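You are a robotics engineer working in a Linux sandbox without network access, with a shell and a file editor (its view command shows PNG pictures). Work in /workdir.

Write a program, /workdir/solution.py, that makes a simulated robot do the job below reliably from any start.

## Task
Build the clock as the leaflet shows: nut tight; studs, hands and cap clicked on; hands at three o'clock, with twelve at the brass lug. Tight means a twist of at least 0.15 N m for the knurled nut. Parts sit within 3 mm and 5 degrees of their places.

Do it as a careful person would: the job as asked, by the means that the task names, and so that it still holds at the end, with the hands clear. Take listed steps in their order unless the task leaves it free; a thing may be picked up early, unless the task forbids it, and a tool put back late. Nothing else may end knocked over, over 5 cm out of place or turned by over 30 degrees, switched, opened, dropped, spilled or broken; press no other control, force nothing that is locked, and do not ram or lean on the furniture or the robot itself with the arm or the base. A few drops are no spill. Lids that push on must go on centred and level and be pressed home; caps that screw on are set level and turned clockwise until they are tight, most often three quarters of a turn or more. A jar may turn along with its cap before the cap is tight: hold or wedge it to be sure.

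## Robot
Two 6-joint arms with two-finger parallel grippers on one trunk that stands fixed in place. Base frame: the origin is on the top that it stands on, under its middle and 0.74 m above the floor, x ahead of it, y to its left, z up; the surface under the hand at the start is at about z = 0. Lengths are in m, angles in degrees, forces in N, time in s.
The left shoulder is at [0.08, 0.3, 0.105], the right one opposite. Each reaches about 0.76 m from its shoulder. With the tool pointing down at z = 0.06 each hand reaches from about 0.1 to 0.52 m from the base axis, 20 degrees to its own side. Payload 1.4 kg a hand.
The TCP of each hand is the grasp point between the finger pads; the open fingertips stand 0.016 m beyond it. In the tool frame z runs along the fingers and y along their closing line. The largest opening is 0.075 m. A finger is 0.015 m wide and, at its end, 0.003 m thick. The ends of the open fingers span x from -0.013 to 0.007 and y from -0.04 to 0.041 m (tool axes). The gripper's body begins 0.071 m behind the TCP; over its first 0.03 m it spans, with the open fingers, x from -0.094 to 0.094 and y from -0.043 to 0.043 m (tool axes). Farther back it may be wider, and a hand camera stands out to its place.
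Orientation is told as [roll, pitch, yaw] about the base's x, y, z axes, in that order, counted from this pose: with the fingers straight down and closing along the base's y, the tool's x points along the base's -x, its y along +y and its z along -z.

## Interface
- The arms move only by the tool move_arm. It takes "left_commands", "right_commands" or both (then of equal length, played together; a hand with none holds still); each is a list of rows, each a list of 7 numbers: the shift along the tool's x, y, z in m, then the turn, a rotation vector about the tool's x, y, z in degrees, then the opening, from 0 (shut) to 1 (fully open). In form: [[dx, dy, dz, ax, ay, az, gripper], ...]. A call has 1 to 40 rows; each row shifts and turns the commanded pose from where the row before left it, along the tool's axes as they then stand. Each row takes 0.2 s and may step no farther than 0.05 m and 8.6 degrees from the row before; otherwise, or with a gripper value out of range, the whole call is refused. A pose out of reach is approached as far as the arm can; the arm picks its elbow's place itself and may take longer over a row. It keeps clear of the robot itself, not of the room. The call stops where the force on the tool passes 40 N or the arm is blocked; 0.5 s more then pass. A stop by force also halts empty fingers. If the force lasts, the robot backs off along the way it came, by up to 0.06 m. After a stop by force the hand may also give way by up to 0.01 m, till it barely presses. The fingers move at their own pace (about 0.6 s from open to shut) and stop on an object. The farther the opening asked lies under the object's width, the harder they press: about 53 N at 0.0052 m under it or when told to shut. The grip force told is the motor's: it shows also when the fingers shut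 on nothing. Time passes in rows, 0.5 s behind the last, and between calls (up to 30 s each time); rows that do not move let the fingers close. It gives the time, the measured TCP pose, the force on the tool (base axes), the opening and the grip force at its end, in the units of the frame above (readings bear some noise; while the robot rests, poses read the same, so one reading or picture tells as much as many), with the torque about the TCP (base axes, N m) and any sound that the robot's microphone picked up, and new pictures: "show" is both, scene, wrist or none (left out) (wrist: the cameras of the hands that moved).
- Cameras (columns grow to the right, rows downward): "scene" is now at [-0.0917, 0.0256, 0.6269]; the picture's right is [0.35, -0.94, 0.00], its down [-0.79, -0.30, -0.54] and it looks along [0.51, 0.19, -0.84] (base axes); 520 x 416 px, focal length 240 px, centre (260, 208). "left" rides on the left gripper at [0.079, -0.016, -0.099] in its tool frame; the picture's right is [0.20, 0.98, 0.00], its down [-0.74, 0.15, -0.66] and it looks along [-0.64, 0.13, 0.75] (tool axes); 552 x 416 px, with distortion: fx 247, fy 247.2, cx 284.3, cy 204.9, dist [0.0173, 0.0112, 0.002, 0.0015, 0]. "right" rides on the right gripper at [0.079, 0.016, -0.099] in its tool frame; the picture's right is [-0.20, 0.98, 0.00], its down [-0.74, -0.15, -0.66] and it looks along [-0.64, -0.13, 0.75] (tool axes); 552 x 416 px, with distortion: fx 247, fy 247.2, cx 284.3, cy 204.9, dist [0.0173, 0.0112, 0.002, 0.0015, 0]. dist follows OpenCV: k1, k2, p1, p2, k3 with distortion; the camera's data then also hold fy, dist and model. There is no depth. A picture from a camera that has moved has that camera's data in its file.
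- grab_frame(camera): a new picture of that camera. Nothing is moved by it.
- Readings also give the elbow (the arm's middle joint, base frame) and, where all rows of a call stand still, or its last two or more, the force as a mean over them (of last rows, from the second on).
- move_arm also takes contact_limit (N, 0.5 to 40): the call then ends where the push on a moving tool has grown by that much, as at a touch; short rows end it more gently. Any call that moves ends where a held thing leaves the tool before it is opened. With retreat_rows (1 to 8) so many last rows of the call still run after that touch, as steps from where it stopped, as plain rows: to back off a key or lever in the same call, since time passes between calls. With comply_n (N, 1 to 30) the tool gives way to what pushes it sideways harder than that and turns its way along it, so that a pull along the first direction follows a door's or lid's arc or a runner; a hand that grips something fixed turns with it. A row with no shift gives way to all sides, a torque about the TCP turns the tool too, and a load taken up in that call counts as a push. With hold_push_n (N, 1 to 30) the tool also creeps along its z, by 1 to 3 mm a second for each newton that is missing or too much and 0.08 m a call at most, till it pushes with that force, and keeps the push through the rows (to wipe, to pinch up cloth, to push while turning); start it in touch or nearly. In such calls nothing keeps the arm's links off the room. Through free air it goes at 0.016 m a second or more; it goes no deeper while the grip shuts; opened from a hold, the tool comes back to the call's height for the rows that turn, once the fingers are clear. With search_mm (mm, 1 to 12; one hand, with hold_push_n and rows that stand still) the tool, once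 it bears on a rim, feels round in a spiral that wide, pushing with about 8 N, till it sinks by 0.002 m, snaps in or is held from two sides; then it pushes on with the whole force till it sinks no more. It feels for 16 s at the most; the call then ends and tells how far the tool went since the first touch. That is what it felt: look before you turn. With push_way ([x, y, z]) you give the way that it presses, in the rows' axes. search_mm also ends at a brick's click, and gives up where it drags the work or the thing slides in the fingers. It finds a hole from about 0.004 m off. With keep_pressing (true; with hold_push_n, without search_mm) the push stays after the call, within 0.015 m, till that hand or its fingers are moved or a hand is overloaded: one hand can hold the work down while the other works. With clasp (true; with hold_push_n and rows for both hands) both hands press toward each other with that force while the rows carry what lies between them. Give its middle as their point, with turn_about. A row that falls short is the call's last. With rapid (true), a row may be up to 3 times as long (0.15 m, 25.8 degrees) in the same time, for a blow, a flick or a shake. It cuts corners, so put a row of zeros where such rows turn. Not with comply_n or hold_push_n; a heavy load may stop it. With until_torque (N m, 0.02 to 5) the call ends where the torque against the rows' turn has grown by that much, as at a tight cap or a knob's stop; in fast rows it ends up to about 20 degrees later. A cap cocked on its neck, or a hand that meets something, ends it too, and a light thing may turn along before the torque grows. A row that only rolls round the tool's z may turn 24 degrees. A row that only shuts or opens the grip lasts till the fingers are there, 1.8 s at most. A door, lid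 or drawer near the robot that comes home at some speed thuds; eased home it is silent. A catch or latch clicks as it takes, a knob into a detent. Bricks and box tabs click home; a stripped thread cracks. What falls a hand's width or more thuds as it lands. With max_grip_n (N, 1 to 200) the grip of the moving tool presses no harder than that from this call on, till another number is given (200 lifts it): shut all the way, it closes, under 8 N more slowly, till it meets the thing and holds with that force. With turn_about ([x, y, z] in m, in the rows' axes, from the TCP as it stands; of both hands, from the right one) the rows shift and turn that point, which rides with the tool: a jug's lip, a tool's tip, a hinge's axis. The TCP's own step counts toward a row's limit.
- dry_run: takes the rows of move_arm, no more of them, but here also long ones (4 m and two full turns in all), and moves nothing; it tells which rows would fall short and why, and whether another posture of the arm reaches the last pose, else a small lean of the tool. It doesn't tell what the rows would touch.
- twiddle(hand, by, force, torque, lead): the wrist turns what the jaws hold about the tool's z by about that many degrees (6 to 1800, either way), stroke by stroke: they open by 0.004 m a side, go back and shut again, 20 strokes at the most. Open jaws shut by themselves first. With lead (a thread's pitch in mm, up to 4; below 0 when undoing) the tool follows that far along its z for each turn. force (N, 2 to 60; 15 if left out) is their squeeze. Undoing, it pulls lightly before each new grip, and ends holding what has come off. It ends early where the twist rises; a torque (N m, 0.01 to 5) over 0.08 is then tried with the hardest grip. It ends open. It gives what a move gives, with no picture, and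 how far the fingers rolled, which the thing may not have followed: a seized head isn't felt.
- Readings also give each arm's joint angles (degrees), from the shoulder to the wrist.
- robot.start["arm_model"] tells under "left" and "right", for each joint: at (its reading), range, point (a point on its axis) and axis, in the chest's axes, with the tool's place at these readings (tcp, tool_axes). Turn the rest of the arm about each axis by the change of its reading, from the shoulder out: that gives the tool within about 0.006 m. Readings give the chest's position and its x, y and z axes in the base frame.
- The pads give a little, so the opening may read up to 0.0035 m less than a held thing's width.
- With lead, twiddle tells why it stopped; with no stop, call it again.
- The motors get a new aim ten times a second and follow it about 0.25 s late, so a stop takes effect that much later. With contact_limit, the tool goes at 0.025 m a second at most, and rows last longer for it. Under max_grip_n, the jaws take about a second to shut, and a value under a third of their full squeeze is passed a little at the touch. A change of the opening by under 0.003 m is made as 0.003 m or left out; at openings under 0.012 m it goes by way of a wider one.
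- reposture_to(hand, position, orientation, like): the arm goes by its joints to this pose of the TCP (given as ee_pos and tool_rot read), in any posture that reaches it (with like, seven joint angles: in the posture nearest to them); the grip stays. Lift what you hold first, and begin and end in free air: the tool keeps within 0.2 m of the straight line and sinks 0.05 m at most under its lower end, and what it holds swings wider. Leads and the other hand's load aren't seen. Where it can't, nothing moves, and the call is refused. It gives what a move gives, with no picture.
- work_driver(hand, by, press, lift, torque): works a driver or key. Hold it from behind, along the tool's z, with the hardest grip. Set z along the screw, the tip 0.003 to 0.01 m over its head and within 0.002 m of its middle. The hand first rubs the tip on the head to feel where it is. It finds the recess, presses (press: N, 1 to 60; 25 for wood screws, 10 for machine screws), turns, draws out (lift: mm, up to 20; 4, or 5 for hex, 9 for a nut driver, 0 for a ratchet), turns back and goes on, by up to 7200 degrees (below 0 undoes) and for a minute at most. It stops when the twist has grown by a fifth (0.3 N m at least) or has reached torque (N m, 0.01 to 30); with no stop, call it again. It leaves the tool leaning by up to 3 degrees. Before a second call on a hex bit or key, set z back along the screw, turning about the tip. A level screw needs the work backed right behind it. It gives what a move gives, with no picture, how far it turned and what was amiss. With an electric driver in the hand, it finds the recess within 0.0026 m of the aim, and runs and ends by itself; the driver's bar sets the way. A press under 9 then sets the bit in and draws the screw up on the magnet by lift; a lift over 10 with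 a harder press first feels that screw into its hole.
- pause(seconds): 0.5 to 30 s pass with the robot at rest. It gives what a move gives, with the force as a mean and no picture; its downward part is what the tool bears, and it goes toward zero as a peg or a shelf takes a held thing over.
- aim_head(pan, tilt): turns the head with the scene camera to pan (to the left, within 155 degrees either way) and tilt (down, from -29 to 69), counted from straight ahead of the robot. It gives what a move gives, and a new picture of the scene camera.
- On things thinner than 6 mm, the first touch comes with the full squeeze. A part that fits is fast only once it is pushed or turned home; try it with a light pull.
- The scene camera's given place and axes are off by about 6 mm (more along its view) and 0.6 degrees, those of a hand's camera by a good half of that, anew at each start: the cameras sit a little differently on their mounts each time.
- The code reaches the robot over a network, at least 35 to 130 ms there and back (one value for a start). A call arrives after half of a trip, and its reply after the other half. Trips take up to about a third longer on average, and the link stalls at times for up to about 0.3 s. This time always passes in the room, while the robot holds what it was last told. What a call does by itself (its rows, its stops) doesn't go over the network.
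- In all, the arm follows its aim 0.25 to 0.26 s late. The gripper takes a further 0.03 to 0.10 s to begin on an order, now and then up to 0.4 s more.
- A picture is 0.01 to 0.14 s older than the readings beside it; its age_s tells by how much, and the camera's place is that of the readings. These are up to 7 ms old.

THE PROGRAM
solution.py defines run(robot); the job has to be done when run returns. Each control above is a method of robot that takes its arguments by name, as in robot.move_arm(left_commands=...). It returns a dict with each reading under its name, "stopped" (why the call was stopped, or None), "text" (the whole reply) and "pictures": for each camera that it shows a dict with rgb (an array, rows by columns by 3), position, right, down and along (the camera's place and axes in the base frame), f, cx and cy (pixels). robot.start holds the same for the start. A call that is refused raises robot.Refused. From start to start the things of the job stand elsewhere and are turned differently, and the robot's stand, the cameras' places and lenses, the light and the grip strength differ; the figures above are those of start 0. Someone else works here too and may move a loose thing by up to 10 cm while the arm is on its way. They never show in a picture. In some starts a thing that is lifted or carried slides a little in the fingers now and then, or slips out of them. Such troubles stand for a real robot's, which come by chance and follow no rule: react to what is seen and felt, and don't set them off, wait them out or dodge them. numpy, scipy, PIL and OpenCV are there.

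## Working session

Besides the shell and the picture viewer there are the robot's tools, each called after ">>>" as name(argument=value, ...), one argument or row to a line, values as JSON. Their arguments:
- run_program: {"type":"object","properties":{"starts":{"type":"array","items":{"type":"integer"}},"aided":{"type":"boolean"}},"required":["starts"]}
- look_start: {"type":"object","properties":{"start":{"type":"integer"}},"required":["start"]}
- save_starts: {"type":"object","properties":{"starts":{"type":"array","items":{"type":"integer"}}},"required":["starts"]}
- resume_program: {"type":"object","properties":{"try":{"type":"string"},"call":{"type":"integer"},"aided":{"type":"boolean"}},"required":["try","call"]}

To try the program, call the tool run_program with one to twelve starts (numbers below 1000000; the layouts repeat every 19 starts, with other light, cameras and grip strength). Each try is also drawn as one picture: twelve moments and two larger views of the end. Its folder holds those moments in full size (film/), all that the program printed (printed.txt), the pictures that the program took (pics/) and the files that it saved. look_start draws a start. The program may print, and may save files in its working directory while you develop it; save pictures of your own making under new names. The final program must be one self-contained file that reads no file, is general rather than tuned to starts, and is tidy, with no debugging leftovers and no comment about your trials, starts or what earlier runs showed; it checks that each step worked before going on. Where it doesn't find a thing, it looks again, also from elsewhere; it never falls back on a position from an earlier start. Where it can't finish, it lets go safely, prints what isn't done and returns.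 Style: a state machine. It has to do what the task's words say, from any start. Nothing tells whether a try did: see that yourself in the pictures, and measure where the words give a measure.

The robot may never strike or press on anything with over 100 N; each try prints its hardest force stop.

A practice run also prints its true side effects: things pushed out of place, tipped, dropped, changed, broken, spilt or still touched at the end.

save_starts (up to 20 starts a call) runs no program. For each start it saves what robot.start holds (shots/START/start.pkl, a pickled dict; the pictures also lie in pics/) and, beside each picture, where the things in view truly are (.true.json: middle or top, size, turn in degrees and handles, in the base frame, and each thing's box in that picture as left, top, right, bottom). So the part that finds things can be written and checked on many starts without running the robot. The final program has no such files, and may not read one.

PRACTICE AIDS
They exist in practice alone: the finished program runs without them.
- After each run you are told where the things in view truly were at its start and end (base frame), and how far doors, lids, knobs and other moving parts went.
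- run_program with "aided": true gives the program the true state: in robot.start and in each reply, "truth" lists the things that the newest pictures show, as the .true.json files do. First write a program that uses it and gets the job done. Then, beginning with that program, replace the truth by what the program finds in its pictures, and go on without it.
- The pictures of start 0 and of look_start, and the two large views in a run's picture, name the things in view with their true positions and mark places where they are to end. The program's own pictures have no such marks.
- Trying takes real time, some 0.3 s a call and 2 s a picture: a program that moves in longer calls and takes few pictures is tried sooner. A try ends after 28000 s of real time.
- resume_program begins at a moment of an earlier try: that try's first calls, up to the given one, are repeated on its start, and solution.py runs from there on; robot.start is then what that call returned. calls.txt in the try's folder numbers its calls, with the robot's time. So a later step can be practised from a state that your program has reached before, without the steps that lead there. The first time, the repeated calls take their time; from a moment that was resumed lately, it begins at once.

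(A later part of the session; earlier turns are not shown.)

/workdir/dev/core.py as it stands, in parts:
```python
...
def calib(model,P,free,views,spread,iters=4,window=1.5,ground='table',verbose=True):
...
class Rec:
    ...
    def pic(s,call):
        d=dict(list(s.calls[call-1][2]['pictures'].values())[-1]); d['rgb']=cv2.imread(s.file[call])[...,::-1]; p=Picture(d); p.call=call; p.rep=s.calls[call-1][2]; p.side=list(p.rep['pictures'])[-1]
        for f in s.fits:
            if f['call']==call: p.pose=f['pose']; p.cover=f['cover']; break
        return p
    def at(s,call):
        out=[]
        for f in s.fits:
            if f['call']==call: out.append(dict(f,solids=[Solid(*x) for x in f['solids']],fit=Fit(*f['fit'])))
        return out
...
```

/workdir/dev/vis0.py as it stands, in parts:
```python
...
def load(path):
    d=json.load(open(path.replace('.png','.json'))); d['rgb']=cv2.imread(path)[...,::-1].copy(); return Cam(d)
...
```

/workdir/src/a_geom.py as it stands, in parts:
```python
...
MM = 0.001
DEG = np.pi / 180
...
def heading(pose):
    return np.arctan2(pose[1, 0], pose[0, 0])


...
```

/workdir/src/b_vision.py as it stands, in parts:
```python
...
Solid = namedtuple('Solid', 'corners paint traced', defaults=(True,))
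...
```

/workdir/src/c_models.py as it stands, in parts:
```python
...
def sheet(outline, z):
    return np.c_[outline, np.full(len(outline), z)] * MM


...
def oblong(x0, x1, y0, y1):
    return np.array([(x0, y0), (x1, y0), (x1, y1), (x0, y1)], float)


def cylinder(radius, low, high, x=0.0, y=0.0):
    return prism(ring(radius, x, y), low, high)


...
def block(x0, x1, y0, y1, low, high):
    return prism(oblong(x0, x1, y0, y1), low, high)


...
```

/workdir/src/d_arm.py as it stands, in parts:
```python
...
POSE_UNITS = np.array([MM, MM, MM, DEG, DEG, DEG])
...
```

View /workdir/pics/a.png

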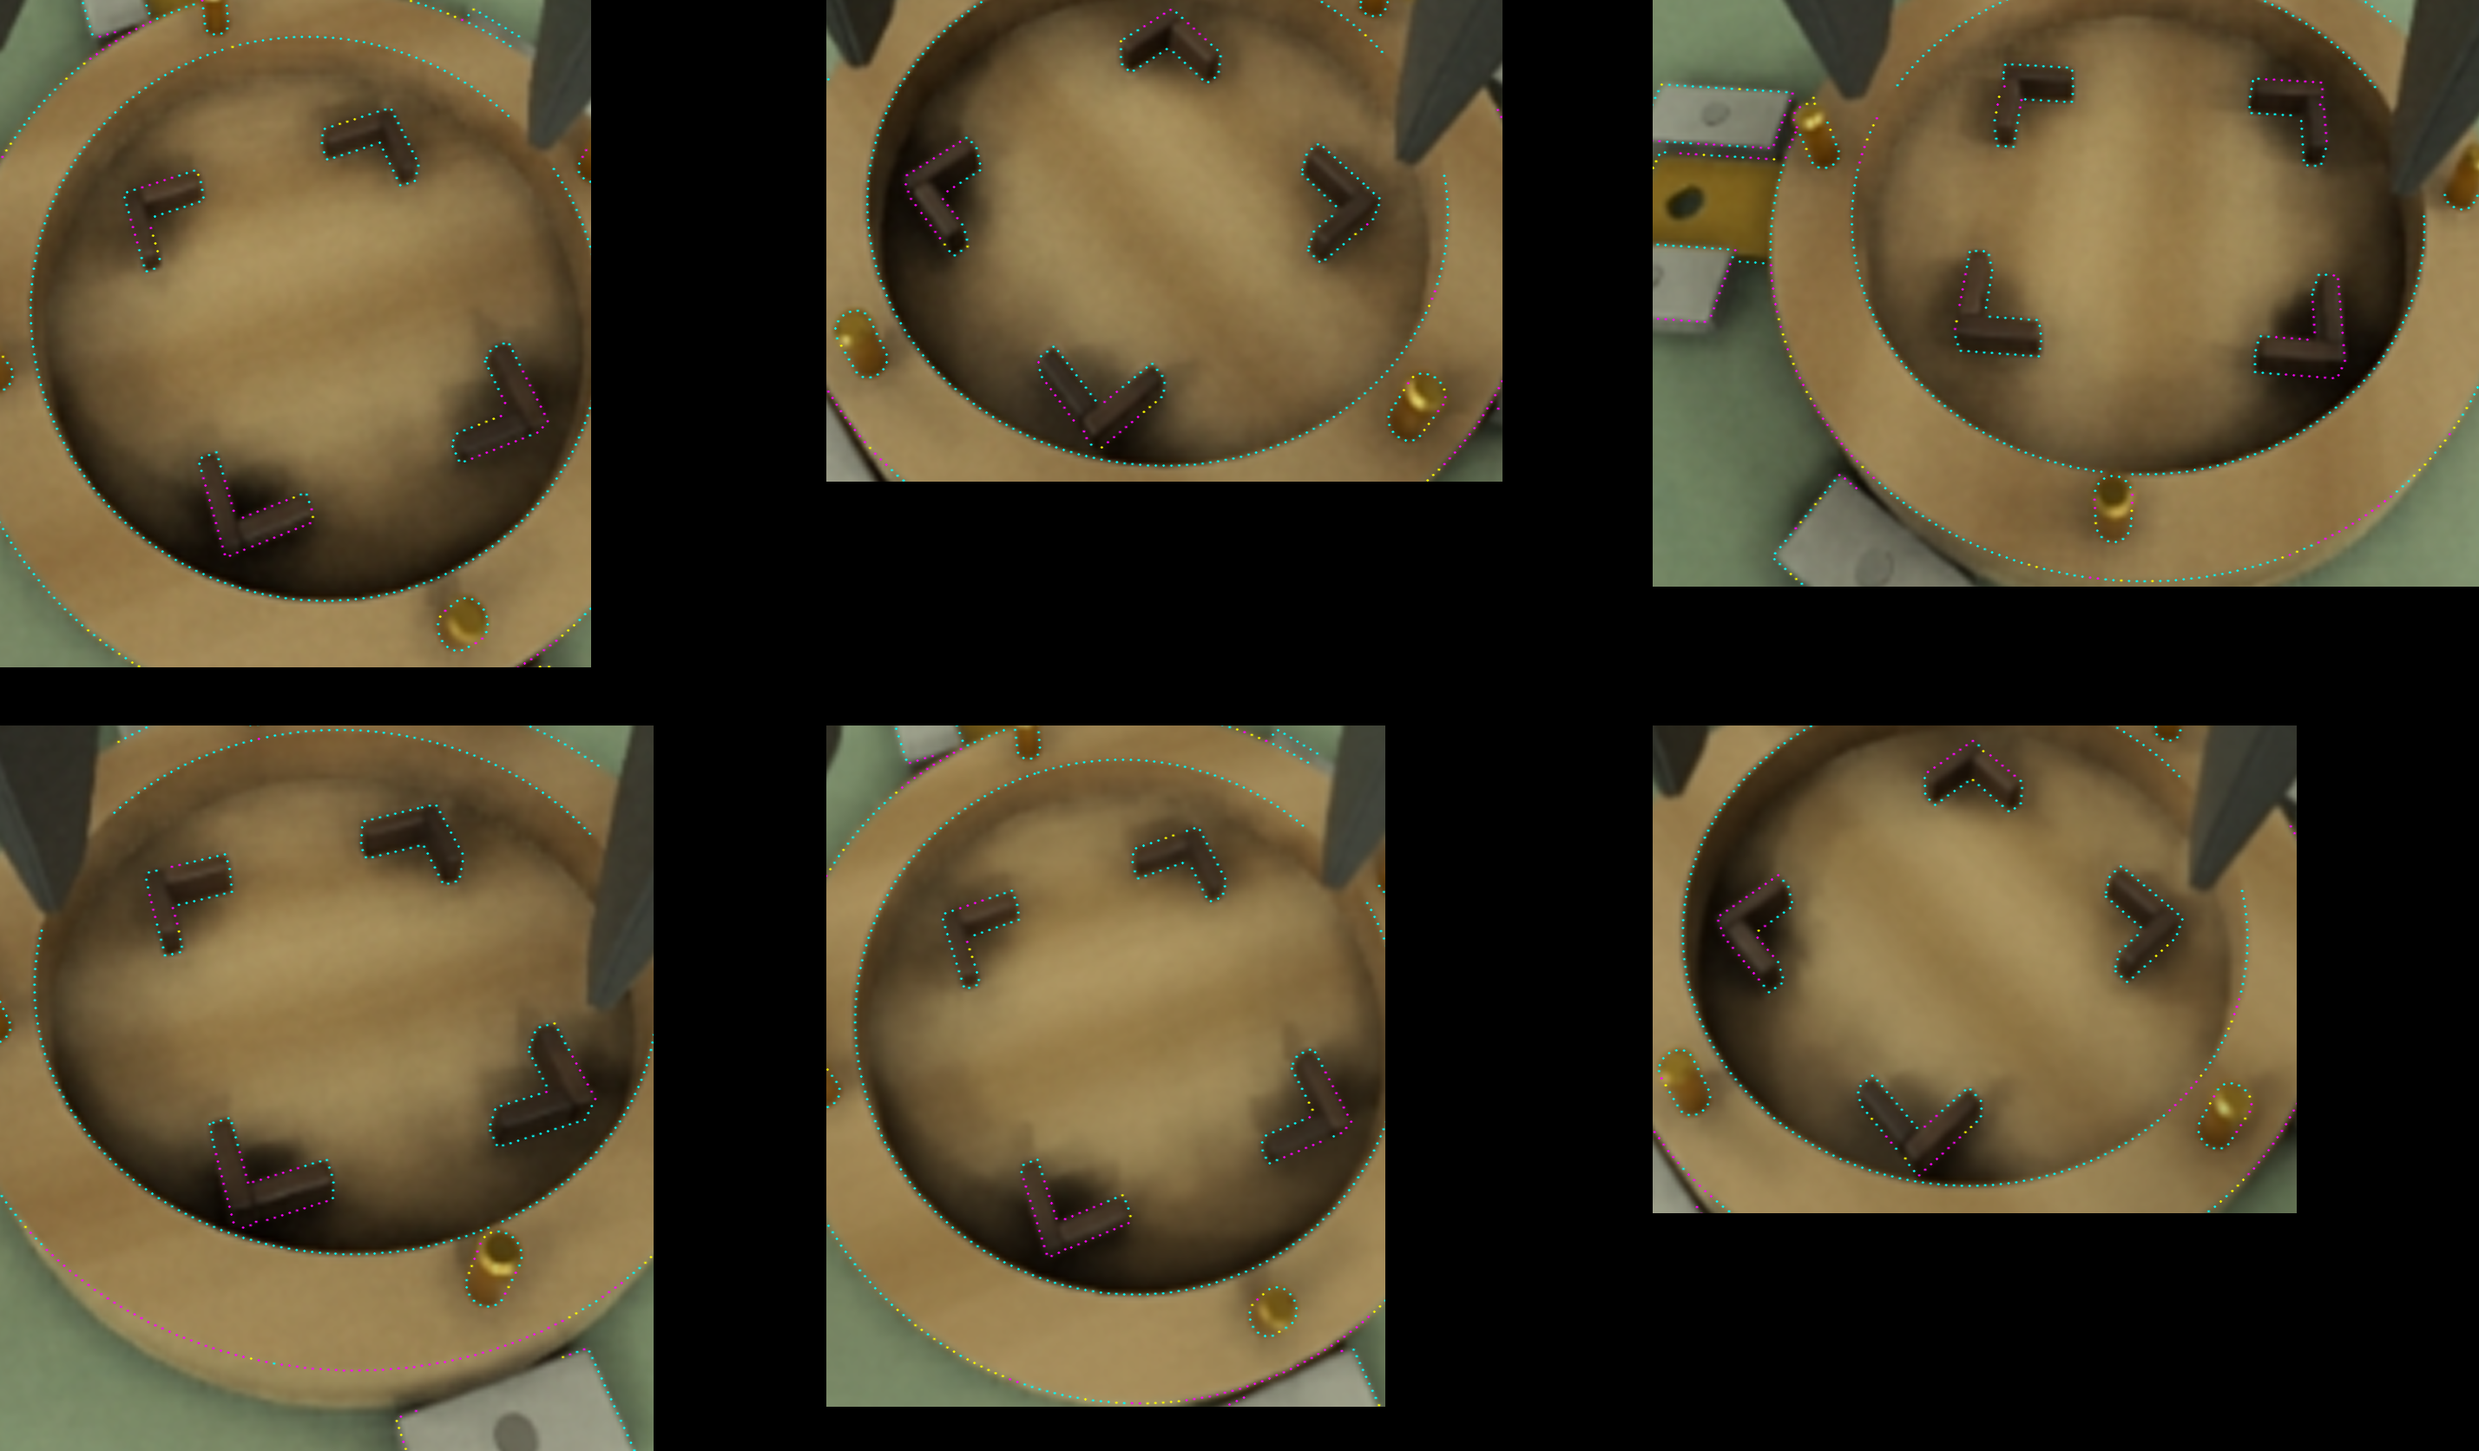

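```bash
cd /workdir/dev; cat > t8.py <<'E'
from core import *
views=[]
r=Rec('007_start11')
for c in (42,44,46,48,54,56):
    f=r.at(c)[0]; p=r.pic(c); g=f['fit'].pose.copy(); g[2,3]=0
    views.append([p,g,g])
def model(P,p):
    h=16; w=P['w']
    return [Solid(block(P['x0'],P['x1'],-w,w,P['lo'],h),'black'),
      Solid(sheet(np.array([(P['t1'],0),(P['t0'],P['tw']),(P['t0'],-P['tw'])]),h),'white'),
      Solid(sheet(oblong(P['b0'],P['b1'],P['bm'],P['bw']),h),'grey'),Solid(sheet(oblong(P['b0'],P['b1'],-P['bw'],P['bm']),h),'orange'),
      Solid(cylinder(P['r'],h,P['c']),'brass'),Solid(cylinder(P['r2'],P['c'],P['s']),'white'),Solid(cylinder(P['r3'],P['s'],P['top']),'steel')]
P=dict(w=27.6,x0=-35.6,x1=27.5,lo=0,t1=25.8,t0=15.3,tw=7.3,b0=-34,b1=-19.5,bm=-12.4,bw=25,c=35,s=41.5,top=53,r=4.8,r2=3.3,r3=1.8)
P=calib(model,P,list(P),views,np.array([3,3,.05,.1,.1,2])*POSE_UNITS,iters=10)
for v in views: print((v[1][:3,3]/MM).round(1), heading(v[1])/DEG)
E
python t8.py
```

```text
q 0.935 0.91 {'w': 27.51, 'x0': -35.55, 'x1': 27.26, 'lo': 0.2, 't1': 25.68, 't0': 15.09, 'tw': 7.15, 'b0': -33.71, 'b1': -19.34, 'bm': -12.28, 'bw': 24.79, 'c': 34.74, 's': 41.2, 'top': 52.98, 'r': 4.75, 'r2': 3.29, 'r3': 1.86}
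q 0.948 0.92 {'w': 27.46, 'x0': -35.45, 'x1': 27.35, 'lo': 0.42, 't1': 25.65, 't0': 15.17, 'tw': 7.28, 'b0': -33.56, 'b1': -19.17, 'bm': -12.27, 'bw': 24.79, 'c': 34.82, 's': 41.57, 'top': 52.87, 'r': 4.71, 'r2': 3.23, 'r3': 2.15}
[222.3  45.7  -0. ] -122.86180874282817
[222.1  46.3   0. ] -122.86098657411378
[223.1  46.7   0. ] -122.67985048369658
[222.1  46.1  -0. ] -122.99510372949877
[222.6  46.9  -0. ] -122.76715446558322
[222.5  46.   -0. ] -122.57525245608204
```

```bash
cd /workdir; head -5 runs/009_start11/calls.txt; wc -l runs/009_start11/calls.txt; tail -3 runs/009_start11/calls.txt; ls runs/009_start11/pics; python - <<'E'
import pickle
d=pickle.load(open('/workdir/runs/009_start11/rec.pkl','rb')); print(d['start'].keys()); print(d['calls'][6][2]['text'])
d=pickle.load(open('/workdir/runs/007_start11/rec.pkl','rb')); print(d['start'].keys()); print(d['calls'][0][2].keys())
E
```

```text
1 0.1 s grab_frame
2 0.2 s grab_frame
3 2.8 s move_arm
4 2.9 s grab_frame
5 6.8 s move_arm
90 runs/009_start11/calls.txt
88 233.5 s move_arm
89 234.5 s move_arm
90 234.5 s grab_frame
113_left.json
113_left.png
dict_keys(['stopped', 'text', 'time_s', 'left_ee_pos', 'left_tool_rot', 'left_force', 'left_ft_torque', 'left_opening', 'left_finger_force', 'left_joint angles', 'left_elbow', 'right_ee_pos', 'right_tool_rot', 'right_force', 'right_ft_torque', 'right_opening', 'right_finger_force', 'right_joint angles', 'right_elbow', "left joints allow a turn about the tool's z of", 'chest position', 'chest axes', 'head pan, tilt', 'truth', 'arm_model'])
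time_s: 134.6
left_ee_pos: [0.3364, 0.1451, 0.0378]
left_tool_rot: [-4.1, -7.3, 1.9]
left_force: [1.9, -1.7, 7.5]
left_mean force: [0.13, 0.42, 8.13]
left_ft_torque: [0.26, -0.28, 0.0]
left_opening: 0.0551
left_finger_force: 54.6
left_joint angles: [25.5, 13.3, 0.0, 109.1, 49.2, 89.8, 27.1]
left_elbow: [0.133, 0.265, 0.362]
right_ee_pos: [0.3974, -0.2949, 0.1222]
right_tool_rot: [-0.1, 2.0, 0.6]
right_force: [-0.4, -0.2, -0.7]
right_mean force: [0.1, 0.01, 0.0]
right_ft_torque: [0.0, 0.02, -0.02]
right_opening: 0.0354
right_finger_force: 0.0
right_joint angles: [0.9, 26.7, 0.0, 72.6, 82.8, 90.1, 0.3]
right_elbow: [0.199, -0.2982, 0.341]
left joints allow a turn about the tool's z of: [150.0, -90.0]
the left tool went since the first touch: [-0.0003, 0.0009, -0.0021]
chest position: [0.0, 0.0, 0.105]
chest axes: [[1.0, 0.0, 0.0001], [0.0, 1.0, 0.0001], [-0.0001, -0.0001, 1.0]]
head pan, tilt: [13.5, 53.9]
dict_keys(['stopped', 'text', 'time_s', 'left_ee_pos', 'left_tool_rot', 'left_force', 'left_ft_torque', 'left_opening', 'left_finger_force', 'left_joint angles', 'left_elbow', 'right_ee_pos', 'right_tool_rot', 'right_force', 'right_ft_torque', 'right_opening', 'right_finger_force', 'right_joint angles', 'right_elbow', 'chest position', 'chest axes', 'head pan, tilt', 'truth', 'arm_model'])
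dict_keys(['stopped', 'text', 'taken', 'truth', 'pictures'])
```

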